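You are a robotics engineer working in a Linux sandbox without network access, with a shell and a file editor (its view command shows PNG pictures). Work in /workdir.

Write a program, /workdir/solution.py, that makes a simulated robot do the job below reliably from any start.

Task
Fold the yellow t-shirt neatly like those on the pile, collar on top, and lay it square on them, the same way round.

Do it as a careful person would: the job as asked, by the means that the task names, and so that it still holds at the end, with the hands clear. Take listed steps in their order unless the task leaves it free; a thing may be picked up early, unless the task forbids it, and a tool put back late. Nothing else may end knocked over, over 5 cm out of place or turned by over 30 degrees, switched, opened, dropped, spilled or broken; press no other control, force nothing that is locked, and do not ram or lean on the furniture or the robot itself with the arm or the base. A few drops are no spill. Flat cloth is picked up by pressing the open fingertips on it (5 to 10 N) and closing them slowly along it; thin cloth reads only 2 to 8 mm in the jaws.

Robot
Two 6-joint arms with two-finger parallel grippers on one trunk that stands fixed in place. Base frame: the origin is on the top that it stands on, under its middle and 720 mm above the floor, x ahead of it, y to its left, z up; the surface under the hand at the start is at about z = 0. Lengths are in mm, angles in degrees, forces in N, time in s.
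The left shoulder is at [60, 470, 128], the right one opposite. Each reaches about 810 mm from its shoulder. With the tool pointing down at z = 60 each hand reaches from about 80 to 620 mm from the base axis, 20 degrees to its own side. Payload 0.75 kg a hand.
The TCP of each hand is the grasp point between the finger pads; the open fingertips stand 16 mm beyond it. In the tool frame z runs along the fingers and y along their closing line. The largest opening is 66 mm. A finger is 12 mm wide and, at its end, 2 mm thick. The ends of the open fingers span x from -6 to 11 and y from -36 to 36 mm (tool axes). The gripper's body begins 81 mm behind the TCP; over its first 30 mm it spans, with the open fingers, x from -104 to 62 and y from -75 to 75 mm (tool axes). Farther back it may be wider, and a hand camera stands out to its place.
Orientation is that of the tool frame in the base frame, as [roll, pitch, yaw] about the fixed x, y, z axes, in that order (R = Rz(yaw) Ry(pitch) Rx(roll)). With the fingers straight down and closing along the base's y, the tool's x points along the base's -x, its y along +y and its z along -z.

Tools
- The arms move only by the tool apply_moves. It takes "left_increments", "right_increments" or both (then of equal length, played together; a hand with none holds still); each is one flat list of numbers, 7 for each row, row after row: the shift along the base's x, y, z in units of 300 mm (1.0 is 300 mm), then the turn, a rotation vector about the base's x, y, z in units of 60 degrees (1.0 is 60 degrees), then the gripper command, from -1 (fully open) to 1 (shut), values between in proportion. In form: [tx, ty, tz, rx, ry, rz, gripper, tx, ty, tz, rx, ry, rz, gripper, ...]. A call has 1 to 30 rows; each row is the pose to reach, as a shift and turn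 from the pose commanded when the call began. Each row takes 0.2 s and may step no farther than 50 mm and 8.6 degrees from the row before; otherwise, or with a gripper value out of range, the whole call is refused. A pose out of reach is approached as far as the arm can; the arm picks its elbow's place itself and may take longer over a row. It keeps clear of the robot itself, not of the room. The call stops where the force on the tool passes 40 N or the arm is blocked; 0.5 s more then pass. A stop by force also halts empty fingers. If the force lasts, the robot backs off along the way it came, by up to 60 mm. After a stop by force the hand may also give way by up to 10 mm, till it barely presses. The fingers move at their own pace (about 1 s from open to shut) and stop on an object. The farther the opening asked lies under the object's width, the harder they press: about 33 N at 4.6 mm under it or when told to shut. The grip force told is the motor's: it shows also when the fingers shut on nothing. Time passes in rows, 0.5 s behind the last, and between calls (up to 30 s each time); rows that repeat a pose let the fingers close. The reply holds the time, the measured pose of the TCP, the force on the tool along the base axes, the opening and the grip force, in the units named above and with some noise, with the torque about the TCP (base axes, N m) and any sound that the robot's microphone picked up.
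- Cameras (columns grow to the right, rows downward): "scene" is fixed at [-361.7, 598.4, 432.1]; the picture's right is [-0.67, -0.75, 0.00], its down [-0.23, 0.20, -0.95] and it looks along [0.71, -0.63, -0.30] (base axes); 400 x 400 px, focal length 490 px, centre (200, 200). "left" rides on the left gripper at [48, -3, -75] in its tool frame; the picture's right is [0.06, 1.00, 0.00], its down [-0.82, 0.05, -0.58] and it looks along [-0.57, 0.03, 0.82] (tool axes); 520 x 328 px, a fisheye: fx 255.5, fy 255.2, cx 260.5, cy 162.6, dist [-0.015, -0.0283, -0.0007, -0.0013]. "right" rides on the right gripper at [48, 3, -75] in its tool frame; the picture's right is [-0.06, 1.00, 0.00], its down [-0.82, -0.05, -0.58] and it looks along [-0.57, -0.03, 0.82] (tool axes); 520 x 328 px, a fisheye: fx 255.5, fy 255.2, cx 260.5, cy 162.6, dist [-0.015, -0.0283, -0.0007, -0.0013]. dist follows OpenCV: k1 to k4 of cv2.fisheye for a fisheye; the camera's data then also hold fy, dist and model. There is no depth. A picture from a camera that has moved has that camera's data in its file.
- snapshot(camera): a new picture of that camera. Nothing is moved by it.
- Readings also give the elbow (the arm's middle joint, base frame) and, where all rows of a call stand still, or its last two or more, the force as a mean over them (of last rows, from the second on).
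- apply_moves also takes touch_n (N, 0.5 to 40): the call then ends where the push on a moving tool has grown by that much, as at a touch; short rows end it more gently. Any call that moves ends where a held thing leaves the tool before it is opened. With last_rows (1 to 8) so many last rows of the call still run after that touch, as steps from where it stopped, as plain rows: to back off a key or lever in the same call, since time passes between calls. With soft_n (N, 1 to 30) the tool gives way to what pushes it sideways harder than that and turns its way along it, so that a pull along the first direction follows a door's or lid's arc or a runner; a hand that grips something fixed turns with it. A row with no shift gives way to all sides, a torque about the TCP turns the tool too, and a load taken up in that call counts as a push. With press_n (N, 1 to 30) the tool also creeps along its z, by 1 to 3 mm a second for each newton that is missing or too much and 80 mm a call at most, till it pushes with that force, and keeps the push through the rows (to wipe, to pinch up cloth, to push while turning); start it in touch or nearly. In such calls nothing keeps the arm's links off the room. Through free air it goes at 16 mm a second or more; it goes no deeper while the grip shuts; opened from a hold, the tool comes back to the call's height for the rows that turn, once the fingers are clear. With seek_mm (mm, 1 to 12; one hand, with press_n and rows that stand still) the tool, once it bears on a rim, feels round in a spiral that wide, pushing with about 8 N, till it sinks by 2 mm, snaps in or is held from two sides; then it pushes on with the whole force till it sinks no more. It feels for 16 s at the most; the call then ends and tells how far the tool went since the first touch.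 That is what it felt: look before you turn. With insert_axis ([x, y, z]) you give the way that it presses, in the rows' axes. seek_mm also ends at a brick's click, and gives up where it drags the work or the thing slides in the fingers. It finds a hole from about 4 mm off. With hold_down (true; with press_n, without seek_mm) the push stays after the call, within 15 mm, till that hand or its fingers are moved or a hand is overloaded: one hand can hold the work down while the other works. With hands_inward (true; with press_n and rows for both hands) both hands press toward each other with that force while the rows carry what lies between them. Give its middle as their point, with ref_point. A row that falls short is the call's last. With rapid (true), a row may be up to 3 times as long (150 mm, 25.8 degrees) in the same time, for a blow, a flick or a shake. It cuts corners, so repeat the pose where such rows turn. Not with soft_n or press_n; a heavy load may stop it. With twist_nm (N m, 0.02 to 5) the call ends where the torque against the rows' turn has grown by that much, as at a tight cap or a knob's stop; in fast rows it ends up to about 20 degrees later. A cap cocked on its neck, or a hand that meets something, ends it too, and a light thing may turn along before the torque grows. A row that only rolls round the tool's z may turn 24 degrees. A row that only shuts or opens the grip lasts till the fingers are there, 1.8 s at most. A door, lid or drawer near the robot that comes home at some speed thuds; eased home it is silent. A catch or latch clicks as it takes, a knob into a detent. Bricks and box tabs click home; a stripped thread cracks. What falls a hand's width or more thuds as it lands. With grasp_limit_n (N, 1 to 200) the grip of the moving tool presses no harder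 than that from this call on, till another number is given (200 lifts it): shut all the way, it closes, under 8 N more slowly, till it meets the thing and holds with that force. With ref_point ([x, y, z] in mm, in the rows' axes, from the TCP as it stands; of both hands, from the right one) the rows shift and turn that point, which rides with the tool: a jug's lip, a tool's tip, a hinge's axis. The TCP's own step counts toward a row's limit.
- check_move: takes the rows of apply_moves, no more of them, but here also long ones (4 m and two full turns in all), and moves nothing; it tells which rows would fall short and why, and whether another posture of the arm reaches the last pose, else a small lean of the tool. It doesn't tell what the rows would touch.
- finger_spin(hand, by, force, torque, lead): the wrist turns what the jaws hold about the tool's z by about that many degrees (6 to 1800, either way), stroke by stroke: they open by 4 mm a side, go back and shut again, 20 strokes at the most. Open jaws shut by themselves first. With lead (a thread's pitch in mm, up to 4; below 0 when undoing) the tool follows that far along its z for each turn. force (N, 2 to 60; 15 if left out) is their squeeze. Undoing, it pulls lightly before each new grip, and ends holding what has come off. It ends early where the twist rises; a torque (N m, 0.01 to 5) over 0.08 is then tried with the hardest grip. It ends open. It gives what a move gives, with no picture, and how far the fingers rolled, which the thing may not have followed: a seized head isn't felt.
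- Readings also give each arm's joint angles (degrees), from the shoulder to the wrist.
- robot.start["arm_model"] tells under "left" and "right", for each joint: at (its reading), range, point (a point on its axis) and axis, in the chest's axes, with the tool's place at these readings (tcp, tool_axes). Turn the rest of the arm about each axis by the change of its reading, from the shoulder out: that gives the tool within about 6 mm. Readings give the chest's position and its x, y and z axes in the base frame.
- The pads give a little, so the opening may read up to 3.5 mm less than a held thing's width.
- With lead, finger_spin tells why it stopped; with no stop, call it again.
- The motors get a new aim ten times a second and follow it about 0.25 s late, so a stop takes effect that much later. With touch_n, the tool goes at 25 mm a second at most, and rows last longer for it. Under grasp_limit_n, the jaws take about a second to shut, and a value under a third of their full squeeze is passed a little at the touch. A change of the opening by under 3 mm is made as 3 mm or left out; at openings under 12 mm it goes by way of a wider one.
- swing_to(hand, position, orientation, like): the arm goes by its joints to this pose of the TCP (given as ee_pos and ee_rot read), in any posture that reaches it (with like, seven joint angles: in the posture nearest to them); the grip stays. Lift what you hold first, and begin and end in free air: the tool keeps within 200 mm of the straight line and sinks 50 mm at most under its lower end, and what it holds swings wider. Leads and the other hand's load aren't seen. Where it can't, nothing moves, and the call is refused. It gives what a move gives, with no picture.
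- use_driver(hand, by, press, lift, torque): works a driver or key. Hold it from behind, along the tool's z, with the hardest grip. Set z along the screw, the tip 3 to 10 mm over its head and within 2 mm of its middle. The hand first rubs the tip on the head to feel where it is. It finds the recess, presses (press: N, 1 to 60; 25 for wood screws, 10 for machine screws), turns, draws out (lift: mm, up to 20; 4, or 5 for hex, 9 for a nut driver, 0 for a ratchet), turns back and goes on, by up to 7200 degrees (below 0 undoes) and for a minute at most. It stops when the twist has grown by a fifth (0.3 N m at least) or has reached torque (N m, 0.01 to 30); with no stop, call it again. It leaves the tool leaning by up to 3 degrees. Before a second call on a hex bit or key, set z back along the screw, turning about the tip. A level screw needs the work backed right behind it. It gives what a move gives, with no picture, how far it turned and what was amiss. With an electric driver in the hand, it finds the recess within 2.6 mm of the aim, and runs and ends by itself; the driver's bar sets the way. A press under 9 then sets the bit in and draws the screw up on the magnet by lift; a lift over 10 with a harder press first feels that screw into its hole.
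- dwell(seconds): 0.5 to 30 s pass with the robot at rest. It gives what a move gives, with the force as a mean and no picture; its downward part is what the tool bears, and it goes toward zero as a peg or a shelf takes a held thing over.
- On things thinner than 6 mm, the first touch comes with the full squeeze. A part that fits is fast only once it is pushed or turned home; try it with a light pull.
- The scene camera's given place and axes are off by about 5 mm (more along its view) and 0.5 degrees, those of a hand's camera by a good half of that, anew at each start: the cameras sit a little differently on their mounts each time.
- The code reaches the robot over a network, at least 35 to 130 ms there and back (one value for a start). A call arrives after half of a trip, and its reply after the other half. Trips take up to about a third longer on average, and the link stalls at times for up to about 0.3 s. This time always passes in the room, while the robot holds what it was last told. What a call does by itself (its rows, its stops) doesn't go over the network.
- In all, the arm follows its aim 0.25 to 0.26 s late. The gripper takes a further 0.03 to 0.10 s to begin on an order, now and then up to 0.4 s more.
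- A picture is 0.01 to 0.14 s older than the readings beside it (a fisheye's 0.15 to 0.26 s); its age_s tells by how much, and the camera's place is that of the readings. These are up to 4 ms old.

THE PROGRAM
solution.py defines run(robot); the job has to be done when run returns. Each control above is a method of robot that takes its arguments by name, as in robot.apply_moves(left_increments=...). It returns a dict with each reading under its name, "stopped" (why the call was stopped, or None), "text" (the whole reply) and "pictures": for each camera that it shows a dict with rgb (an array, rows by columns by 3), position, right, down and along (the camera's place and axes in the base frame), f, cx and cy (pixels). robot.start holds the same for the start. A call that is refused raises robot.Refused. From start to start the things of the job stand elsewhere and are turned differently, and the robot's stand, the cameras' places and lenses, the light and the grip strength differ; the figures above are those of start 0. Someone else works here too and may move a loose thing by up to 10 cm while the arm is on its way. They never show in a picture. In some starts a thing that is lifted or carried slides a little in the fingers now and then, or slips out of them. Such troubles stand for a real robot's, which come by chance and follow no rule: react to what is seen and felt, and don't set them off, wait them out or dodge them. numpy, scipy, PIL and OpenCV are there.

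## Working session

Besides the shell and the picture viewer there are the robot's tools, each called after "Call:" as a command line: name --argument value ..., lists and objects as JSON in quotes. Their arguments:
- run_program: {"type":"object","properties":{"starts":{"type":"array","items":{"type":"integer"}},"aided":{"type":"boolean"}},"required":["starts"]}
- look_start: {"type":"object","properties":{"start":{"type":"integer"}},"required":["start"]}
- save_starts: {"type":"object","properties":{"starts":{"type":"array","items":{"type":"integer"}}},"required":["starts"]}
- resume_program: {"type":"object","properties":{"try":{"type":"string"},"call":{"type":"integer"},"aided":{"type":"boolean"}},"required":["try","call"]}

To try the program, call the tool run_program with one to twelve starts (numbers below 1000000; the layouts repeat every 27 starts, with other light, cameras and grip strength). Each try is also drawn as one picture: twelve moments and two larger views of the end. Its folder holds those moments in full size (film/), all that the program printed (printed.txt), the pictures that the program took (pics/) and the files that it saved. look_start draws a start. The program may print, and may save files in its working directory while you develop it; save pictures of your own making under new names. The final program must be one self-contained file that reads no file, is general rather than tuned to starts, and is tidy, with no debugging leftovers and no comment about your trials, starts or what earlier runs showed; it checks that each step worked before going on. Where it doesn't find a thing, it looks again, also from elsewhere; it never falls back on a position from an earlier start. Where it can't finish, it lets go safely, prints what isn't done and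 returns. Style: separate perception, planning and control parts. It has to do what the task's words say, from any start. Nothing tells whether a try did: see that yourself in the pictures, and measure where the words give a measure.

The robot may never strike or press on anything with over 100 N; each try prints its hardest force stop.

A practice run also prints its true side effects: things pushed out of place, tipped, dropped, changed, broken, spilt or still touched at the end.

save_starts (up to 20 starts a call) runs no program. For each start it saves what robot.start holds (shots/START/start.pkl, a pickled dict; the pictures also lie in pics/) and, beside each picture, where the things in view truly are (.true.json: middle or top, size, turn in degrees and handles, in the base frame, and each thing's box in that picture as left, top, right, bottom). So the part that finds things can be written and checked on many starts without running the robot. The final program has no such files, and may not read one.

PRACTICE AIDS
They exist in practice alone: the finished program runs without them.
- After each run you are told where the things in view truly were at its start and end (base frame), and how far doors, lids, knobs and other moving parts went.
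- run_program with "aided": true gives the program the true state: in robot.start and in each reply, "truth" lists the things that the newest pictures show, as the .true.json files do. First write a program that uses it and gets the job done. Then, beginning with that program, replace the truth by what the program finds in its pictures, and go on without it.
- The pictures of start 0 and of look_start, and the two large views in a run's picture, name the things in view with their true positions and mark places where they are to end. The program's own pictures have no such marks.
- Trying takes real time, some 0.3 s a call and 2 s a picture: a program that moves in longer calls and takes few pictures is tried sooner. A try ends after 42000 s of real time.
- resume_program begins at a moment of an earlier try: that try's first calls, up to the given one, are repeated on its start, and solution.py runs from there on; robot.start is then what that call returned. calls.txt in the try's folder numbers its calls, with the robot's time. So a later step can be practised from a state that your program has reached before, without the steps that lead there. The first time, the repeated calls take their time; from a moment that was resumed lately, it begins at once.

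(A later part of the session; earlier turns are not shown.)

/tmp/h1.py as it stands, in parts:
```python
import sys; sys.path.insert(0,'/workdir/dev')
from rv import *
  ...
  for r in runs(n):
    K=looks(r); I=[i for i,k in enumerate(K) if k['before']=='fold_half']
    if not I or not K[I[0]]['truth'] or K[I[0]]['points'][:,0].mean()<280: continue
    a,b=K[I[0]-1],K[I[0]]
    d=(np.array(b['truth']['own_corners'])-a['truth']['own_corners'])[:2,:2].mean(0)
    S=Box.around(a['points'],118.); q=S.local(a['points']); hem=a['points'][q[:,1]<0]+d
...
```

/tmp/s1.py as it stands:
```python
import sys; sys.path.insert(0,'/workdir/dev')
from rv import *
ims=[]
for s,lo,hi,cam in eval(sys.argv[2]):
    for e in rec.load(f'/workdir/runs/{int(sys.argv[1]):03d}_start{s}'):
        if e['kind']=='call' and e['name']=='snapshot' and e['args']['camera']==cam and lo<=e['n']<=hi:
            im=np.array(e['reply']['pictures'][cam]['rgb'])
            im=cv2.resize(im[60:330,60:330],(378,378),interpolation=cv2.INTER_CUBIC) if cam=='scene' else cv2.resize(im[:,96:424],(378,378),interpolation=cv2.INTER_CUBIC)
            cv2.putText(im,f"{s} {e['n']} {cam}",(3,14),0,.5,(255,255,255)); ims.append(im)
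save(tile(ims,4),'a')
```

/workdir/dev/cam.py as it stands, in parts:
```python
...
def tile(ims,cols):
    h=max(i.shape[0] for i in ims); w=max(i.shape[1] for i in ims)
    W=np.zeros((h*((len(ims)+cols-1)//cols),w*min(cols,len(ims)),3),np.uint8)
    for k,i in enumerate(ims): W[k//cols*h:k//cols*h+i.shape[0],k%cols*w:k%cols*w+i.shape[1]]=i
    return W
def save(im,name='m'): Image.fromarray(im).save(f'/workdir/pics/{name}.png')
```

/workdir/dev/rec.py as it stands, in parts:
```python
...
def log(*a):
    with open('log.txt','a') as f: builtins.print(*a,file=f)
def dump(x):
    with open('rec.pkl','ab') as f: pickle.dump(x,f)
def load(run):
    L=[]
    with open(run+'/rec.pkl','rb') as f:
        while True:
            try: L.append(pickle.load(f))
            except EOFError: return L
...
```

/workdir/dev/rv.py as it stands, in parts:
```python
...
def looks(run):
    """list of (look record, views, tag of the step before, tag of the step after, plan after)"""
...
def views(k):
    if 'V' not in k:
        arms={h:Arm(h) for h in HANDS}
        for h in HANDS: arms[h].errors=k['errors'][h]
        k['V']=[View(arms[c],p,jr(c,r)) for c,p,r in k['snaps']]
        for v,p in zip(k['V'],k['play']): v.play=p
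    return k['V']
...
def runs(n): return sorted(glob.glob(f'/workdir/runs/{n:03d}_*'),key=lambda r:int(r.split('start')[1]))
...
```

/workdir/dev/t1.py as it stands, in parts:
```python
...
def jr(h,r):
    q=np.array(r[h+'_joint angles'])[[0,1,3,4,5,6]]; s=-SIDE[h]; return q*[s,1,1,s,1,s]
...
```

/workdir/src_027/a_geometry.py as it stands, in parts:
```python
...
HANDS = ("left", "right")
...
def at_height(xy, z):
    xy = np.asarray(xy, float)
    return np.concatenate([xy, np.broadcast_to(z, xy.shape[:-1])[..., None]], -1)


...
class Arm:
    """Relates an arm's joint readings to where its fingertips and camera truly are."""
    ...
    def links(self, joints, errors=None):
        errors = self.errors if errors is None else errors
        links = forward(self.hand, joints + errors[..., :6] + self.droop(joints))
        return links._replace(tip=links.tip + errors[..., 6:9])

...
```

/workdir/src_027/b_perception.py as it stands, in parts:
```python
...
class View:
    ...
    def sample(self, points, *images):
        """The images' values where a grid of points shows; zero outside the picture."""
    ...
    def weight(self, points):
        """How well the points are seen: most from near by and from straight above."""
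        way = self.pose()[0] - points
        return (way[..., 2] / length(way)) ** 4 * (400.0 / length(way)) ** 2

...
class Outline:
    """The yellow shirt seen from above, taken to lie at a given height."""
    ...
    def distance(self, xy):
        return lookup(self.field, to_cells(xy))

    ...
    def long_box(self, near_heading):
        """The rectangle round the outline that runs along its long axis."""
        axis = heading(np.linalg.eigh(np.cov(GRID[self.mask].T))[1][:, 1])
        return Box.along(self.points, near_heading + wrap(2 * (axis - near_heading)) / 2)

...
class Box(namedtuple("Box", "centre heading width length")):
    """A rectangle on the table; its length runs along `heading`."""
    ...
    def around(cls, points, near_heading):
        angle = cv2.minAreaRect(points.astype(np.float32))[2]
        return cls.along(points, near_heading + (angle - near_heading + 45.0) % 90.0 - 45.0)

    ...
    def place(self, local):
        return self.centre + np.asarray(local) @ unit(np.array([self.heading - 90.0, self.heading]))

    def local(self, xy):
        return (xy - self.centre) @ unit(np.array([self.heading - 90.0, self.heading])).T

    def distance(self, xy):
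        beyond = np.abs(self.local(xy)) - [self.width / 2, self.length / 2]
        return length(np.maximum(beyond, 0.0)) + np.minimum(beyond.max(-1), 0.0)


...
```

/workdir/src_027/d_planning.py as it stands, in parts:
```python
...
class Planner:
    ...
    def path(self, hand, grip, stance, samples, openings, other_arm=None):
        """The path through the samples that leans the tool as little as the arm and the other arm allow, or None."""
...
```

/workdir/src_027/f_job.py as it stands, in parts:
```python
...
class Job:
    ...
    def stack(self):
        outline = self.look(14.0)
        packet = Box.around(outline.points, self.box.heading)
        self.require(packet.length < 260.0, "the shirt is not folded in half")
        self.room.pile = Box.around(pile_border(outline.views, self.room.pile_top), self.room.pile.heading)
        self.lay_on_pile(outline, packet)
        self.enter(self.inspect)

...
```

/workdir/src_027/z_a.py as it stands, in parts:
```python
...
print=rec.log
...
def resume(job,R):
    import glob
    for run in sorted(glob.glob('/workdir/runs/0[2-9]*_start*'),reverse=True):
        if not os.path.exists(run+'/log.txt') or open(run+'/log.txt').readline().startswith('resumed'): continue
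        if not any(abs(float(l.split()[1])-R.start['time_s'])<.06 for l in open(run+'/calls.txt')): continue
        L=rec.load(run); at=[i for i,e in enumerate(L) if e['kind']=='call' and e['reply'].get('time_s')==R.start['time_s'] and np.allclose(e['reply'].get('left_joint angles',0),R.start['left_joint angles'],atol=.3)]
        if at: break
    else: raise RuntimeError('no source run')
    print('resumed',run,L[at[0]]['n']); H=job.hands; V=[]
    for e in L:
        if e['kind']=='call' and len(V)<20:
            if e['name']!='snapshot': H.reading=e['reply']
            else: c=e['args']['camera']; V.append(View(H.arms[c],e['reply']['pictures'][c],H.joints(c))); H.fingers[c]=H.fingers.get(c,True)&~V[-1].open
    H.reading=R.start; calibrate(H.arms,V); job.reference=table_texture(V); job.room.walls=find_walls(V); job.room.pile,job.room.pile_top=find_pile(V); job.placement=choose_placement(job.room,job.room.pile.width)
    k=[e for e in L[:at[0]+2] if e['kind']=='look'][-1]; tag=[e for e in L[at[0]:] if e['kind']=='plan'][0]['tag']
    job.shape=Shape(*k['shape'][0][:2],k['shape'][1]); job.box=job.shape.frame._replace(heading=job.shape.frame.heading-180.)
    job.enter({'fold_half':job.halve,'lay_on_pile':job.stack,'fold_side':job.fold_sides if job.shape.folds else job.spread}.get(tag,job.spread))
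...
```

View /workdir/pics/a.png

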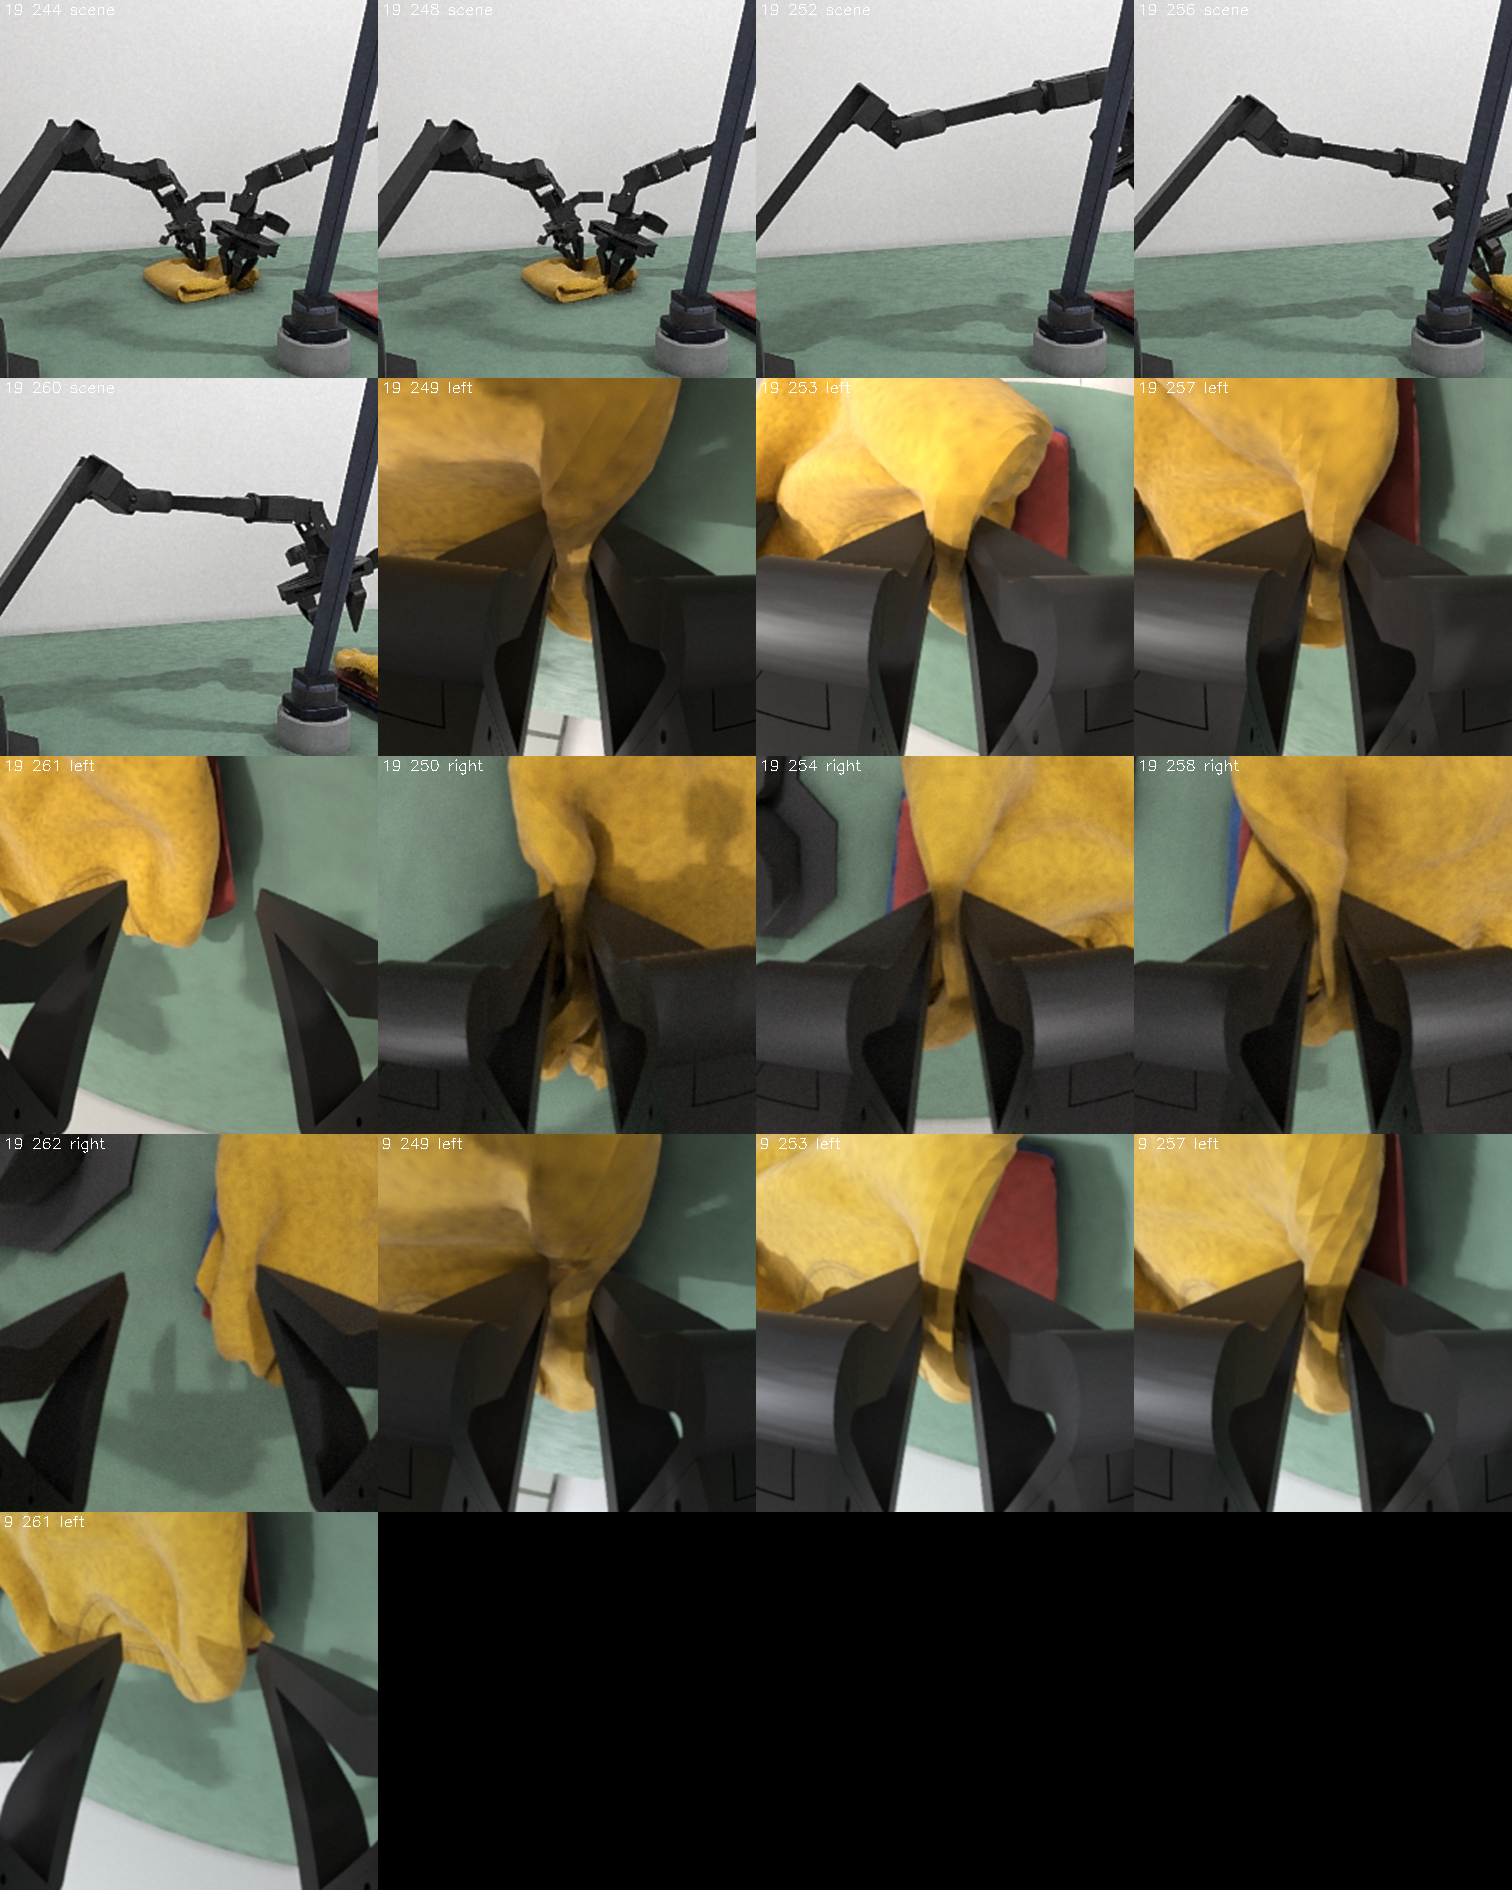

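```bash
cd /workdir; cat /tmp/h1.py; cat > /tmp/h2.py <<'E'
import sys; sys.path.insert(0,'/workdir/dev')
from rv import *
def edges(B,P,y,h=8):
    l=B.local(P); m=np.abs(l[:,1]-y)<h
    return np.array([l[m,0].min(),l[m,0].max()])
for n in map(int,sys.argv[1:]):
  for r in runs(n):
    K=looks(r)
    for i,k in enumerate(K[:-1]):
        if any(p['tag']=='fold_half' for p in k['plans']) and K[i+1]['before']=='fold_half' and k['truth']:
            q=K[i+1]; o=Outline(views(k),k['height']); S=o.long_box(k['shape'][0][1])
            h0=S.local(np.array(k['truth']['own_corners'])[:2,:2]); h1=S.local(np.array(q['truth']['own_corners'])[:2,:2])
            lq=S.local(q['points']); top=lq[:,1].min()
            hem=edges(S,k['points'],-S.length/2+40); mid=edges(S,k['points'],0); chest=edges(S,k['points'],S.length/2-70)
            up=edges(S,q['points'],top+70); fold=edges(S,q['points'],lq[:,1].max()-25)
            v=[l for l in open(r+'/log.txt') if l.startswith('VARIANT')]
            print(n,r.split('start')[1].rjust(2),'hem',hem.round(),'mid',mid.round(),'chest',chest.round(),'| up',up.round(),'fold',fold.round(),'| hem moved',(h1-h0).T.ravel().round(),'hem-top',(h1[:,1]-top).round(),'len',round(np.ptp(lq[:,1])),v[0][8:-1] if v else '')
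E
python3 /tmp/h2.py 24 25 26 27
```

```text
import sys; sys.path.insert(0,'/workdir/dev')
from rv import *
ims=[]
for n in map(int,sys.argv[1:]):
  for r in runs(n):
    K=looks(r); I=[i for i,k in enumerate(K) if k['before']=='fold_half']
    if not I or not K[I[0]]['truth'] or K[I[0]]['points'][:,0].mean()<280: continue
    a,b=K[I[0]-1],K[I[0]]
    d=(np.array(b['truth']['own_corners'])-a['truth']['own_corners'])[:2,:2].mean(0)
    S=Box.around(a['points'],118.); q=S.local(a['points']); hem=a['points'][q[:,1]<0]+d
    B=Box.around(b['points'],-62.); F=Box(B.centre,S.heading-180,0,0); p=F.local(b['points']); h=F.local(hem); top=p[:,1].max()
    def w(P,y): m=np.abs(P[:,1]-y)<5; return np.array([P[m,0].min(),P[m,0].max()]) if m.any() else np.full(2,np.nan)
    print(r[-11:],'drag',(S.local(S.centre+d)).round(),'hem edge below top',round(top-np.median(h[h[:,1]>h[:,1].max()-18,1])),'at depth 65: packet',w(p,top-65).round(),'hem',w(h,top-65).round(),'mid',w(p,0).round(),w(h,0).round(),'neck',F.local(np.array(b['truth']['neck'])[:2]).round(),'L',round(top-p[:,1].min()),'strip',round(S.length))
    c=B.centre; t=Top(views(b),14.,x=(c[0]-160,c[0]+160),y=(c[1]-160,c[1]+160),res=.9,power=3); t.im=t.im[:355,:355].copy()
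    for x in hem: cv2.circle(t.im,t.px(x),1,(255,255,255),-1)
    for e in b['plans']: t.plan(e)
    t.text(r[-11:]); ims.append(t.im)
save(tile(ims[-12:],4),'a')
24  5 hem [-79.  82.] mid [-84.  88.] chest [-92.  96.] | up [-108.   91.] fold [-95.  98.] | hem moved [ -8.   4. 105. 111.] hem-top [34. 41.] len 224 half (10.0, 20.0, 50.0, 0.0)
24  7 hem [-78.  75.] mid [-86.  85.] chest [-93.  94.] | up [-98.  94.] fold [-94.  95.] | hem moved [-13.   9. 111. 111.] hem-top [40. 34.] len 218 half (3.0, 20.0, 50.0, 0.0)
24  8 hem [-78.  72.] mid [-83.  84.] chest [-89.  88.] | up [-91.  85.] fold [-79.  95.] | hem moved [ -6.   9. 100. 101.] hem-top [29. 25.] len 219 half (3.0, 20.0, 50.0, 0.0)
24  9 hem [-78.  73.] mid [-89.  86.] chest [-95.  95.] | up [-94.  85.] fold [-91.  89.] | hem moved [ -7.  -2. 115. 119.] hem-top [33. 27.] len 214 half (10.0, 20.0, 35.0, 0.0)
24 11 hem [-75.  77.] mid [-88.  86.] chest [-92.  92.] | up [-85.  74.] fold [-66.  94.] | hem moved [-8. -8. 15. 16.] hem-top [35. 33.] len 432 half (3.0, 20.0, 50.0, 0.0)
24 11 hem [-72.  80.] mid [-85.  92.] chest [-92.  91.] | up [-103.   80.] fold [-101.   86.] | hem moved [-14.  -4. 114. 107.] hem-top [36. 27.] len 202 half (3.0, 20.0, 50.0, 0.0)
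24 12 hem [-78.  80.] mid [-86.  82.] chest [-93.  93.] | up [-99.  86.] fold [-93.  82.] | hem moved [ -7.  -2. 115. 119.] hem-top [32. 42.] len 220 half (10.0, 20.0, 35.0, 0.0)
24 13 hem [-78.  75.] mid [-81.  86.] chest [-89.  90.] | up [-77.  76.] fold [-66.  89.] | hem moved [2. 2. 9. 8.] hem-top [30. 31.] len 435 half (10.0, 20.0, 50.0, 0.0)
24 13 hem [-73.  80.] mid [-79.  89.] chest [-89.  87.] | up [-95.  79.] fold [-76.  98.] | hem moved [-17. -10. 118. 121.] hem-top [50. 53.] len 231 half (10.0, 20.0, 50.0, 0.0)
24 16 hem [-72.  76.] mid [-82.  87.] chest [-91.  94.] | up [-97.  84.] fold [-102.   73.] | hem moved [-12.  -3.  94.  95.] hem-top [45. 18.] len 202 half (14.0, 28.0, 60.0, 0.0)
24 19 hem [-86.  75.] mid [-84.  87.] chest [-86.  85.] | up [-90.  95.] fold [-85. 102.] | hem moved [ -1.   8. 130. 129.] hem-top [47. 49.] len 223 half (14.0, 28.0, 60.0, 0.0)
24 20 hem [-79.  71.] mid [-78.  84.] chest [-86.  87.] | up [-92.  84.] fold [-59.  65.] | hem moved [-26. -12.  69.  93.] hem-top [33. 46.] len 229 half (10.0, 20.0, 50.0, 0.0)
25  0 hem [-75.  69.] mid [-86.  87.] chest [-92.  91.] | up [-91. 103.] fold [-85.  95.] | hem moved [-10.  -1. 111. 114.] hem-top [52. 50.] len 224 v ((30.0, 46.0, 30.0, 205.0), (35.0, 56.0, 25.0, 0.0))
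25  1 hem [-85.  79.] mid [-85.  84.] chest [-89.  89.] | up [-90. 110.] fold [-85. 100.] | hem moved [  7.  15. 131. 133.] hem-top [48. 55.] len 227 v ((30.0, 46.0, 30.0, 205.0), (35.0, 56.0, 25.0, 0.0))
25  2 hem [-81.  82.] mid [-84.  86.] chest [-89.  89.] | up [-459. -215.] fold [-388. -294.] | hem moved [-272. -365.  -75.  -97.] hem-top [ 37. -13.] len 231 v ((30.0, 50.0, 45.0, 0.0), (25.0, 56.0, 0.0, 0.0))
25  3 hem [-74.  77.] mid [-81.  91.] chest [-87.  91.] | up [-438. -238.] fold [-418. -287.] | hem moved [-204. -313.    2. -186.] hem-top [145. -34.] len 274 v ((30.0, 50.0, 45.0, 0.0), (25.0, 56.0, 0.0, 0.0))
25  4 hem [-79.  75.] mid [-77.  87.] chest [-83.  87.] | up [-88.  74.] fold [-72.  88.] | hem moved [-17.   5. 103. 112.] hem-top [37. 37.] len 224 v ((15.0, 50.0, 45.0, 205.0), (10.0, 60.0, 25.0, 0.0))
25  6 hem [-81.  79.] mid [-83.  86.] chest [-91.  91.] | up [-95.  89.] fold [-85.  93.] | hem moved [-25.  -7.  94. 108.] hem-top [43. 56.] len 226 v ((15.0, 50.0, 45.0, 205.0), (10.0, 60.0, 25.0, 0.0))
25 10 hem [-75.  77.] mid [-84.  88.] chest [-94.  96.] | up [-94. 110.] fold [-85. 105.] | hem moved [ -3.   5. 178. 175.] hem-top [59. 61.] len 220 v ((30.0, 50.0, 45.0, 250.0), (25.0, 56.0, 0.0, 0.0))
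25 15 hem [-81.  72.] mid [-82.  88.] chest [-86.  86.] | up [-82. 102.] fold [-75. 119.] | hem moved [ 13.  21. 174. 175.] hem-top [97. 62.] len 233 v ((30.0, 50.0, 45.0, 250.0), (25.0, 56.0, 0.0, 0.0))
25 23 hem [-75.  68.] mid [-81.  82.] chest [-89.  89.] | up [-92.  94.] fold [-74.  95.] | hem moved [-12.  -1. 107. 107.] hem-top [38. 39.] len 223 v ((15.0, 50.0, 45.0, 205.0), (10.0, 60.0, 25.0, 0.0))
25 24 hem [-71.  77.] mid [-81.  85.] chest [-85.  89.] | up [-90.  92.] fold [-74. 101.] | hem moved [ -1.   9. 131. 129.] hem-top [60. 52.] len 222 v ((30.0, 46.0, 30.0, 205.0), (35.0, 56.0, 25.0, 0.0))
25 25 hem [-77.  75.] mid [-81.  84.] chest [-87.  91.] | up [-528. -321.] fold [-458. -347.] | hem moved [-297. -392.   36. -105.] hem-top [130. -25.] len 255 v ((30.0, 50.0, 45.0, 0.0), (25.0, 56.0, 0.0, 0.0))
25 26 hem [-76.  75.] mid [-86.  91.] chest [-92.  93.] | up [-103.   91.] fold [-81. 105.] | hem moved [ -9.   2. 183. 180.] hem-top [63. 61.] len 225 v ((30.0, 50.0, 45.0, 250.0), (25.0, 56.0, 0.0, 0.0))
26  0 hem [-76.  74.] mid [-83.  83.] chest [-87.  90.] | up [-87.  92.] fold [-79.  97.] | hem moved [ -6.   4. 125. 134.] hem-top [28. 37.] len 220 ((2.0, 10.0), (15.0, 50.0, 45.0, 205.0, -4.0), (58.0, (90.0, 80.0), 46.0, 10.0, 25.0))
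26  1 hem [-64.  66.] mid [-76.  79.] chest [-88.  89.] | up [-433. -215.] fold [-387. -283.] | hem moved [-226. -215.    6.   -4.] hem-top [52. 47.] len 207 ((3.5, 12.0), (15.0, 50.0, 45.0, 0.0, 0.0), ('D', 205.0, 255.0, 165.0))
26  2 hem [-78.  81.] mid [-84.  84.] chest [-89.  87.] | up [-94.  85.] fold [-112.   80.] | hem moved [-14.  -7.  94.  98.] hem-top [34. 35.] len 214 ((2.0, 4.0), (15.0, 50.0, 45.0, 205.0, -12.0), (0.0, 25.0, 56.0, 0.0, 25.0))
26  4 hem [-82.  80.] mid [-80.  85.] chest [-80.  83.] | up [-100.   81.] fold [-95.  84.] | hem moved [ -5.   6. 100. 100.] hem-top [24. 24.] len 206 ((2.0, 4.0), (15.0, 50.0, 45.0, 205.0, -6.0), (0.0, 45.0, 54.0, 0.0, 25.0))
26  6 hem [-78.  74.] mid [-86.  84.] chest [-90.  87.] | up [-95.  80.] fold [-98.  73.] | hem moved [-11.  -3.  67.  56.] hem-top [ 7. -5.] len 199 ((2.0, 4.0), (15.0, 50.0, 45.0, 205.0, -4.0), (56.0, (70.0, 70.0), 50.0, 14.0, 30.0))
26  9 hem [-79.  78.] mid [-78.  90.] chest [-88.  91.] | up [-92.  90.] fold [-69. 103.] | hem moved [ -6.  -3. 108. 114.] hem-top [48. 36.] len 217 ((2.0, 4.0), (15.0, 50.0, 45.0, 205.0, -5.0), (56.0, (60.0, 60.0), 50.0, 18.0, 0.0))
26 11 hem [-71.  65.] mid [-75.  79.] chest [-84.  86.] | up [-418. -192.] fold [-397. -253.] | hem moved [-233. -201.   -8.   -9.] hem-top [70. 53.] len 203 ((3.5, 12.0), (15.0, 50.0, 45.0, 0.0, 0.0), ('D', 170.0, 290.0, 180.0))
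26 16 hem [-83.  85.] mid [-83.  85.] chest [-85.  87.] | up [-97.  94.] fold [-99.  85.] | hem moved [-10.   1. 112. 120.] hem-top [32. 38.] len 216 ((1.0, 4.0), (15.0, 50.0, 45.0, 205.0, 5.0), ('F', 75.0, 172.0, 128.0))
26 18 hem [-65.  66.] mid [-73.  87.] chest [-88.  93.] | up [-98.  90.] fold [-76.  90.] | hem moved [  3.   6. 103. 104.] hem-top [39. 31.] len 209 ((3.0, 10.0), (15.0, 50.0, 45.0, 205.0, -2.0), (66.0, (65.0, 105.0), 52.0, 13.0, 40.0))
26 24 hem [-70.  66.] mid [-81.  81.] chest [-87.  89.] | up [-93.  82.] fold [-81.  82.] | hem moved [  2.  12. 109. 104.] hem-top [32. 20.] len 205 ((3.0, 10.0), (15.0, 50.0, 45.0, 205.0, 0.0), (64.0, (90.0, 75.0), 52.0, 14.0, 30.0))
26 26 hem [-76.  76.] mid [-86.  84.] chest [-92.  92.] | up [-97.  91.] fold [-110.   81.] | hem moved [-25. -14. 121. 114.] hem-top [25. 38.] len 210 ((1.0, 4.0), (15.0, 50.0, 45.0, 205.0, 5.0), ('F', 120.0, 142.0, 112.0))
27  7 hem [-93.  95.] mid [-88.  92.] chest [-83.  88.] | up [-98. 104.] fold [-94.  92.] | hem moved [-13.   2. 134. 136.] hem-top [36. 53.] len 219 8.0 0.0 35.0 62.0 0.8 6.0 -1.0
27  9 hem [-93.  92.] mid [-89.  86.] chest [-85.  82.] | up [-106.   93.] fold [-78. 112.] | hem moved [-14.  -9.  90. 127.] hem-top [24. 62.] len 235 8.0 0.0 15.0 74.0 0.0 6.0 -2.2
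27 12 hem [-100.   98.] mid [-87.  93.] chest [-81.  85.] | up [-101.  101.] fold [-92. 102.] | hem moved [  1.  13. 124. 127.] hem-top [21. 44.] len 222 11.0 0.0 15.0 62.0 0.8 0.0 -2.2
27 19 hem [-87.  89.] mid [-86.  87.] chest [-85.  89.] | up [-94.  98.] fold [-65.  95.] | hem moved [-21.  -7.  96. 115.] hem-top [14. 65.] len 231 8.0 3.0 35.0 74.0 0.0 0.0 -1.0
```

```bash
cd /workdir; cat > /tmp/h3.py <<'E'
import sys; sys.path.insert(0,'/workdir/dev')
from rv import *
for run in sys.argv[1:]:
    r=f'/workdir/runs/{run}'; L=rec.load(r); K=looks(r)
    k=[k for k in K if any(p['tag']=='fold_half' for p in k['plans'])][-1]; p=k['plans'][-1]; S=Outline(views(k),k['height']).long_box(k['shape'][0][1])
    arms={h:Arm(h) for h in HANDS}
    for h in HANDS: arms[h].errors=k['errors'][h]
    def loc(P): P=np.array(P,float); return str(np.c_[S.local(P[...,:2].reshape(-1,2)),P[...,2].ravel()].round().astype(int).ravel())
    print(run,'plan',*[h[0]+loc(p['paths'][h][0][[0,p['rests'][-2],-1]]) for h in HANDS],'lean',[round(np.degrees(np.arccos(-p['paths'][h][1][i][2,2]))) for h in HANDS for i in(0,p['rests'][-2])]); last=None
    for e in L:
        if e['kind']=='call' and p['n']<=e['n']<p['n']+26:
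            if e['name']=='apply_moves': tips=' '.join(h[0]+loc(arms[h].links(jr(h,e['reply'])).tip) for h in HANDS)
            if e['name']=='snapshot' and e['args']['camera']=='scene':
              for T in e['reply'].get('truth') or []:
                if T['name'][0]=='y': print('  ',e['n'],tips,*[n+loc(q) for n,q in zip('hhssn',T['own_corners']+[T['neck']])],T['top_z'])
E
python3 /tmp/h3.py 027_start9 027_start19 027_start12 027_start7 026_start16 026_start0 | sed 's/  */ /g;s/\[ /[/g'; python3 /tmp/s1.py 27 "[(9,217,229,'left'),(19,217,229,'left'),(9,217,229,'right'),(19,217,229,'right')]"
```

```text
027_start9 plan l[54 179 2 60 -99 17 60 -144 72] r[-60 171 2 -66 -91 17 -66 -136 72] lean [8, 28, 42, 38]
 210 l[55 184 2] r[-61 184 7] h[41 -200 16] h[-83 -197 21] s[26 117 21] s[-33 149 17] n[-1 196 9] 37.0
 214 l[55 183 2] r[-61 183 6] h[41 -200 16] h[-83 -197 21] s[26 117 21] s[-33 149 17] n[-1 196 9] 37.0
 218 l[54 191 204] r[-65 190 196] h[44 -80 16] h[-91 -82 15] s[26 151 132] s[-34 174 163] n[-4 201 208] 218.0
 222 l[58 -95 16] r[-69 -82 18] h[32 -109 4] h[-93 -82 5] s[-77 -20 18] s[6 -12 5] n[-3 -86 25] 44.0
 226 l[60 -141 71] r[-72 -128 69] h[30 -116 5] h[-92 -78 8] s[-69 -17 19] s[13 -16 5] n[-6 -127 2] 43.0
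027_start19 plan l[65 180 2 65 -95 17 65 -140 72] r[-64 171 2 -64 -86 17 -64 -131 72] lean [3, 28, 42, 36]
 210 l[67 184 3] r[-67 175 8] h[30 -210 22] h[-45 -177 10] s[3 158 17] s[-43 113 18] n[23 193 16] 43.0
 214 l[67 184 3] r[-67 175 8] h[30 -210 22] h[-45 -177 10] s[3 159 17] s[-43 113 18] n[23 193 16] 43.0
 218 l[64 191 205] r[-73 180 199] h[26 -92 22] h[-48 -59 11] s[19 169 171] s[-44 154 137] n[18 192 220] 230.0
 222 l[67 -91 18] r[-70 -83 19] h[21 -109 18] h[-51 -71 4] s[-10 -56 5] s[22 9 17] n[19 -98 35] 47.0
 226 l[66 -136 69] r[-70 -129 70] h[14 -120 15] h[-50 -70 7] s[-7 -60 5] s[31 1 15] n[14 -130 17] 39.0
027_start12 plan l[58 179 2 58 -92 17 58 -137 72] r[-62 169 2 -62 -82 17 -62 -127 72] lean [3, 11, 42, 30]
 211 l[62 182 2] r[-58 177 10] h[54 -214 8] h[-66 -191 21] s[43 116 19] s[-20 140 13] n[13 205 2] 38.0
 215 l[62 182 1] r[-58 177 9] h[54 -214 8] h[-66 -191 21] s[43 116 19] s[-20 140 13] n[13 205 2] 38.0
 219 l[60 190 205] r[-63 182 204] h[61 -87 8] h[-61 -70 21] s[29 136 125] s[-27 173 145] n[10 203 202] 219.0
 223 l[62 -89 16] r[-63 -75 19] h[59 -105 4] h[-54 -76 6] s[-52 -12 9] s[65 -3 8] n[10 -78 30] 43.0
 227 l[62 -133 71] r[-63 -121 71] h[58 -96 4] h[-52 -74 10] s[-53 -8 10] s[63 4 8] n[4 -118 2] 40.0
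027_start7 plan l[60 180 2 66 -99 17 66 -144 72] r[-64 168 2 -70 -87 17 -70 -132 72] lean [3, 13, 42, 25]
 212 l[61 183 -1] r[-62 176 10] h[41 -209 6] h[-69 -193 20] s[14 128 25] s[-39 107 19] n[15 194 22] 38.0
 216 l[61 183 -1] r[-62 176 10] h[41 -209 6] h[-69 -193 20] s[14 128 25] s[-39 107 19] n[15 194 22] 38.0
 220 l[62 190 207] r[-62 183 203] h[41 -76 6] h[-69 -62 21] s[21 153 131] s[-43 151 127] n[13 197 225] 232.0
 224 l[67 -94 18] r[-70 -80 19] h[36 -82 4] h[-62 -69 2] s[-17 -11 15] s[18 35 11] n[12 -102 37] 64.0
 228 l[69 -144 84] r[-68 -125 73] h[32 -80 5] h[-65 -63 3] s[-17 -6 15] s[18 40 10] n[6 -117 2] 62.0
026_start16 plan l[58 176 2 58 -100 17 58 -145 72] r[-54 172 2 -58 -94 17 -58 -139 72] lean [3, 15, 42, 27]
 188 l[63 179 -1] r[-49 183 11] h[29 -189 36] h[-55 -189 23] s[40 136 19] s[-21 162 8] n[14 200 17] 36.0
 192 l[63 180 -1] r[-49 183 11] h[29 -189 36] h[-55 -189 23] s[40 136 19] s[-21 162 8] n[14 200 17] 36.0
 196 l[60 186 205] r[-54 187 196] h[26 -75 37] h[-58 -74 23] s[32 148 144] s[-32 180 167] n[7 194 227] 232.0
 200 l[64 -97 19] r[-53 -85 19] h[26 -91 13] h[-51 -81 4] s[-30 -9 5] s[11 30 20] n[12 -97 44] 59.0
 204 l[63 -144 71] r[-53 -131 71] h[25 -86 14] h[-49 -80 9] s[-30 -7 5] s[10 35 21] n[9 -121 2] 59.0
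026_start0 plan l[53 181 2 53 -80 17 53 -125 72] r[-67 171 2 -71 -68 17 -71 -113 72] lean [3, 16, 42, 38]
 213 l[56 186 2] r[-67 174 4] h[0 -195 15] h[-20 -195 13] s[25 132 23] s[-23 156 10] n[9 193 26] 39.0
 217 l[56 186 2] r[-67 173 3] h[0 -195 15] h[-20 -195 13] s[25 132 23] s[-23 156 10] n[9 193 26] 39.0
 221 l[52 192 205] r[-73 179 204] h[4 -62 16] h[-17 -63 13] s[-21 122 122] s[-38 174 155] n[6 192 230] 234.0
 225 l[55 -76 15] r[-73 -67 18] h[-2 -81 13] h[-13 -72 10] s[-62 -16 13] s[0 -6 10] n[7 -75 38] 48.0
 229 l[56 -122 69] r[-73 -113 69] h[-5 -74 12] h[-13 -65 11] s[-63 -7 15] s[-2 2 10] n[1 -97 6] 42.0
```

View /workdir/pics/a.png

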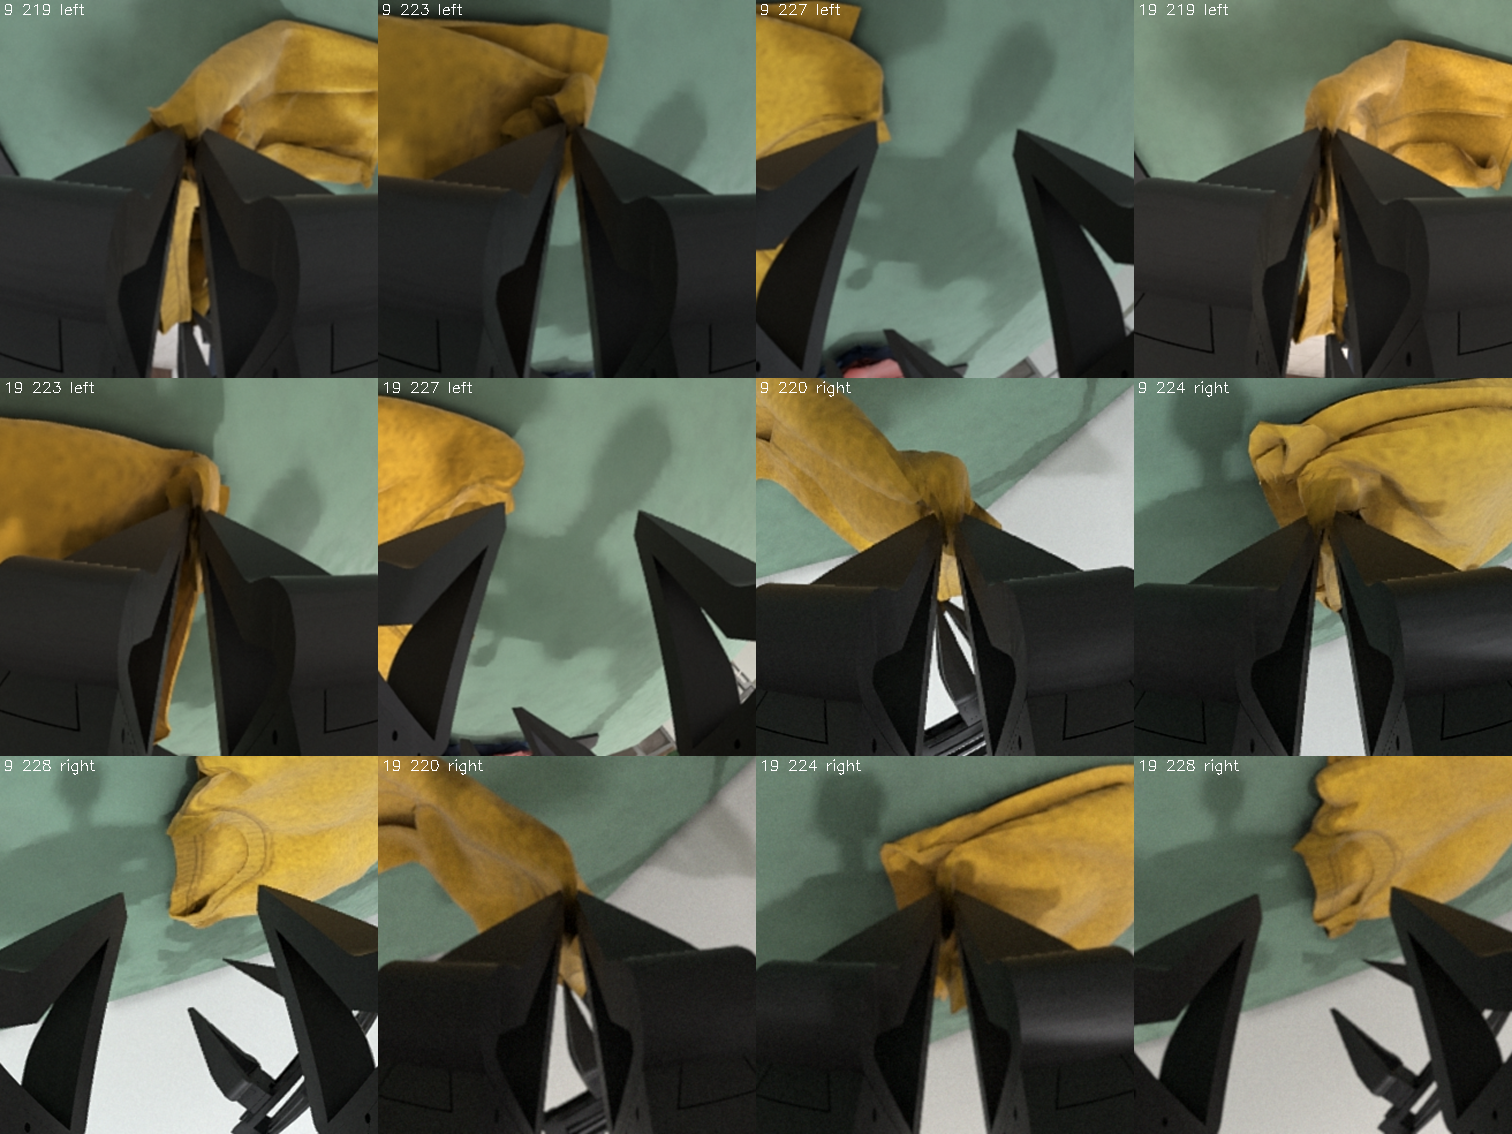

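```bash
cd /workdir; cat > /tmp/k0.py <<'E'
import sys,pickle; sys.path.insert(0,'/workdir/dev')
from rv import *
out=[]
for n in map(int,sys.argv[1:]):
  for r in runs(n):
    try: K=looks(r)
    except Exception as e: continue
    for i,k in enumerate(K):
        if k['before'] in('fold_half','lay_on_pile') and k['truth'] and (i==0 or K[i-1]['before']!=k['before']):
            c=k['points'].mean(0); p=Box(*k['pile']); on=p.distance(c)<-20
            B=Box.around(k['points'],p.heading if on else -62.)
            if max(B.width,B.length)<275:
                k=dict(k,name=f"{n}/{r.split('start')[1]}{'P' if on else ''}",on=on,plans=[]); out.append(k)
pickle.dump(out,open('/tmp/packets.pkl','wb')); print(len(out),[k['name'] for k in out])
E
python3 /tmp/k0.py 22 24 25 26 27; cat > /tmp/k1.py <<'E'
import sys,pickle; sys.path.insert(0,'/workdir/dev')
from rv import *
K=pickle.load(open('/tmp/packets.pkl','rb'))
def upright(V,B,h,half=135,res=1.05,power=4):
    X,Y=np.meshgrid(np.arange(-half,half,res),np.arange(half,-half,-res)); P=at_height(B.place(np.stack([X,Y],-1)),h); acc=tot=0
    for v in V:
        rgb,o=v.sample(P,v.picture['rgb'],v.open); w=(v.weight(P)**power*(o>.99))[...,None]; acc=acc+rgb*w; tot=tot+w
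    return np.ascontiguousarray((acc/(tot+1e-30)).astype(np.uint8)),lambda l:(int((l[0]+half)/res),int((half-l[1])/res))
ims=[]
for k in K:
    V=views(k); p=Box(*k['pile']); h=k['top']+14. if k['on'] else 14.
    o=Outline(V,h); B=Box.around(o.points,p.heading if k['on'] else -62.)
    w,l=B.width/2,B.length/2; t=np.linspace(0,1,20)[:,None]
    E=[[-w,15-l]+t*[0,2*l-75],[w,15-l]+t*[0,2*l-75],[15-w,-l]+t*[2*w-30,0],[15-w,l]+t*[2*w-30,0]]
    g=np.array([o.distance(B.place(e)) for e in E])
    im,px=upright(V,B,h+6); n=B.local(np.array(k['truth']['neck'][:2])); cv2.circle(im,px(n),2,(255,0,255)); cv2.rectangle(im,px([-w,-l]),px([w,l]),(255,255,255))
    cv2.putText(im,f"{k['name']} {B.width:.0f}x{B.length:.0f} f{o.area/B.width/B.length:.2f} z{k['truth']['top_z']-42*k['on']:.0f}",(2,12),0,.42,(255,255,255))
    cv2.putText(im,f"{np.median(g,1).round().astype(int)} {g.max(1).round().astype(int)}",(2,252),0,.4,(255,255,255)); ims.append(im)
save(tile(ims[:24],6),'a'); save(tile(ims[24:],6),'b')
E
python3 /tmp/k1.py
```

```text
61 ['22/22', '22/22P', '24/5', '24/7', '24/7P', '24/8', '24/8', '24/9', '24/11P', '24/12', '24/12', '24/13P', '24/16', '24/16', '24/19', '24/19', '24/20', '24/20', '25/0', '25/0P', '25/1', '25/1P', '25/2P', '25/3P', '25/4', '25/4P', '25/6', '25/6P', '25/10', '25/10P', '25/15', '25/23', '25/24', '25/24P', '25/25P', '25/26', '25/26P', '26/0', '26/1P', '26/2', '26/2P', '26/4', '26/6', '26/6P', '26/9', '26/11P', '26/16', '26/16', '26/18', '26/18P', '26/24', '26/26', '26/26', '27/7', '27/7P', '27/9', '27/9P', '27/12', '27/12P', '27/19', '27/19P']
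```

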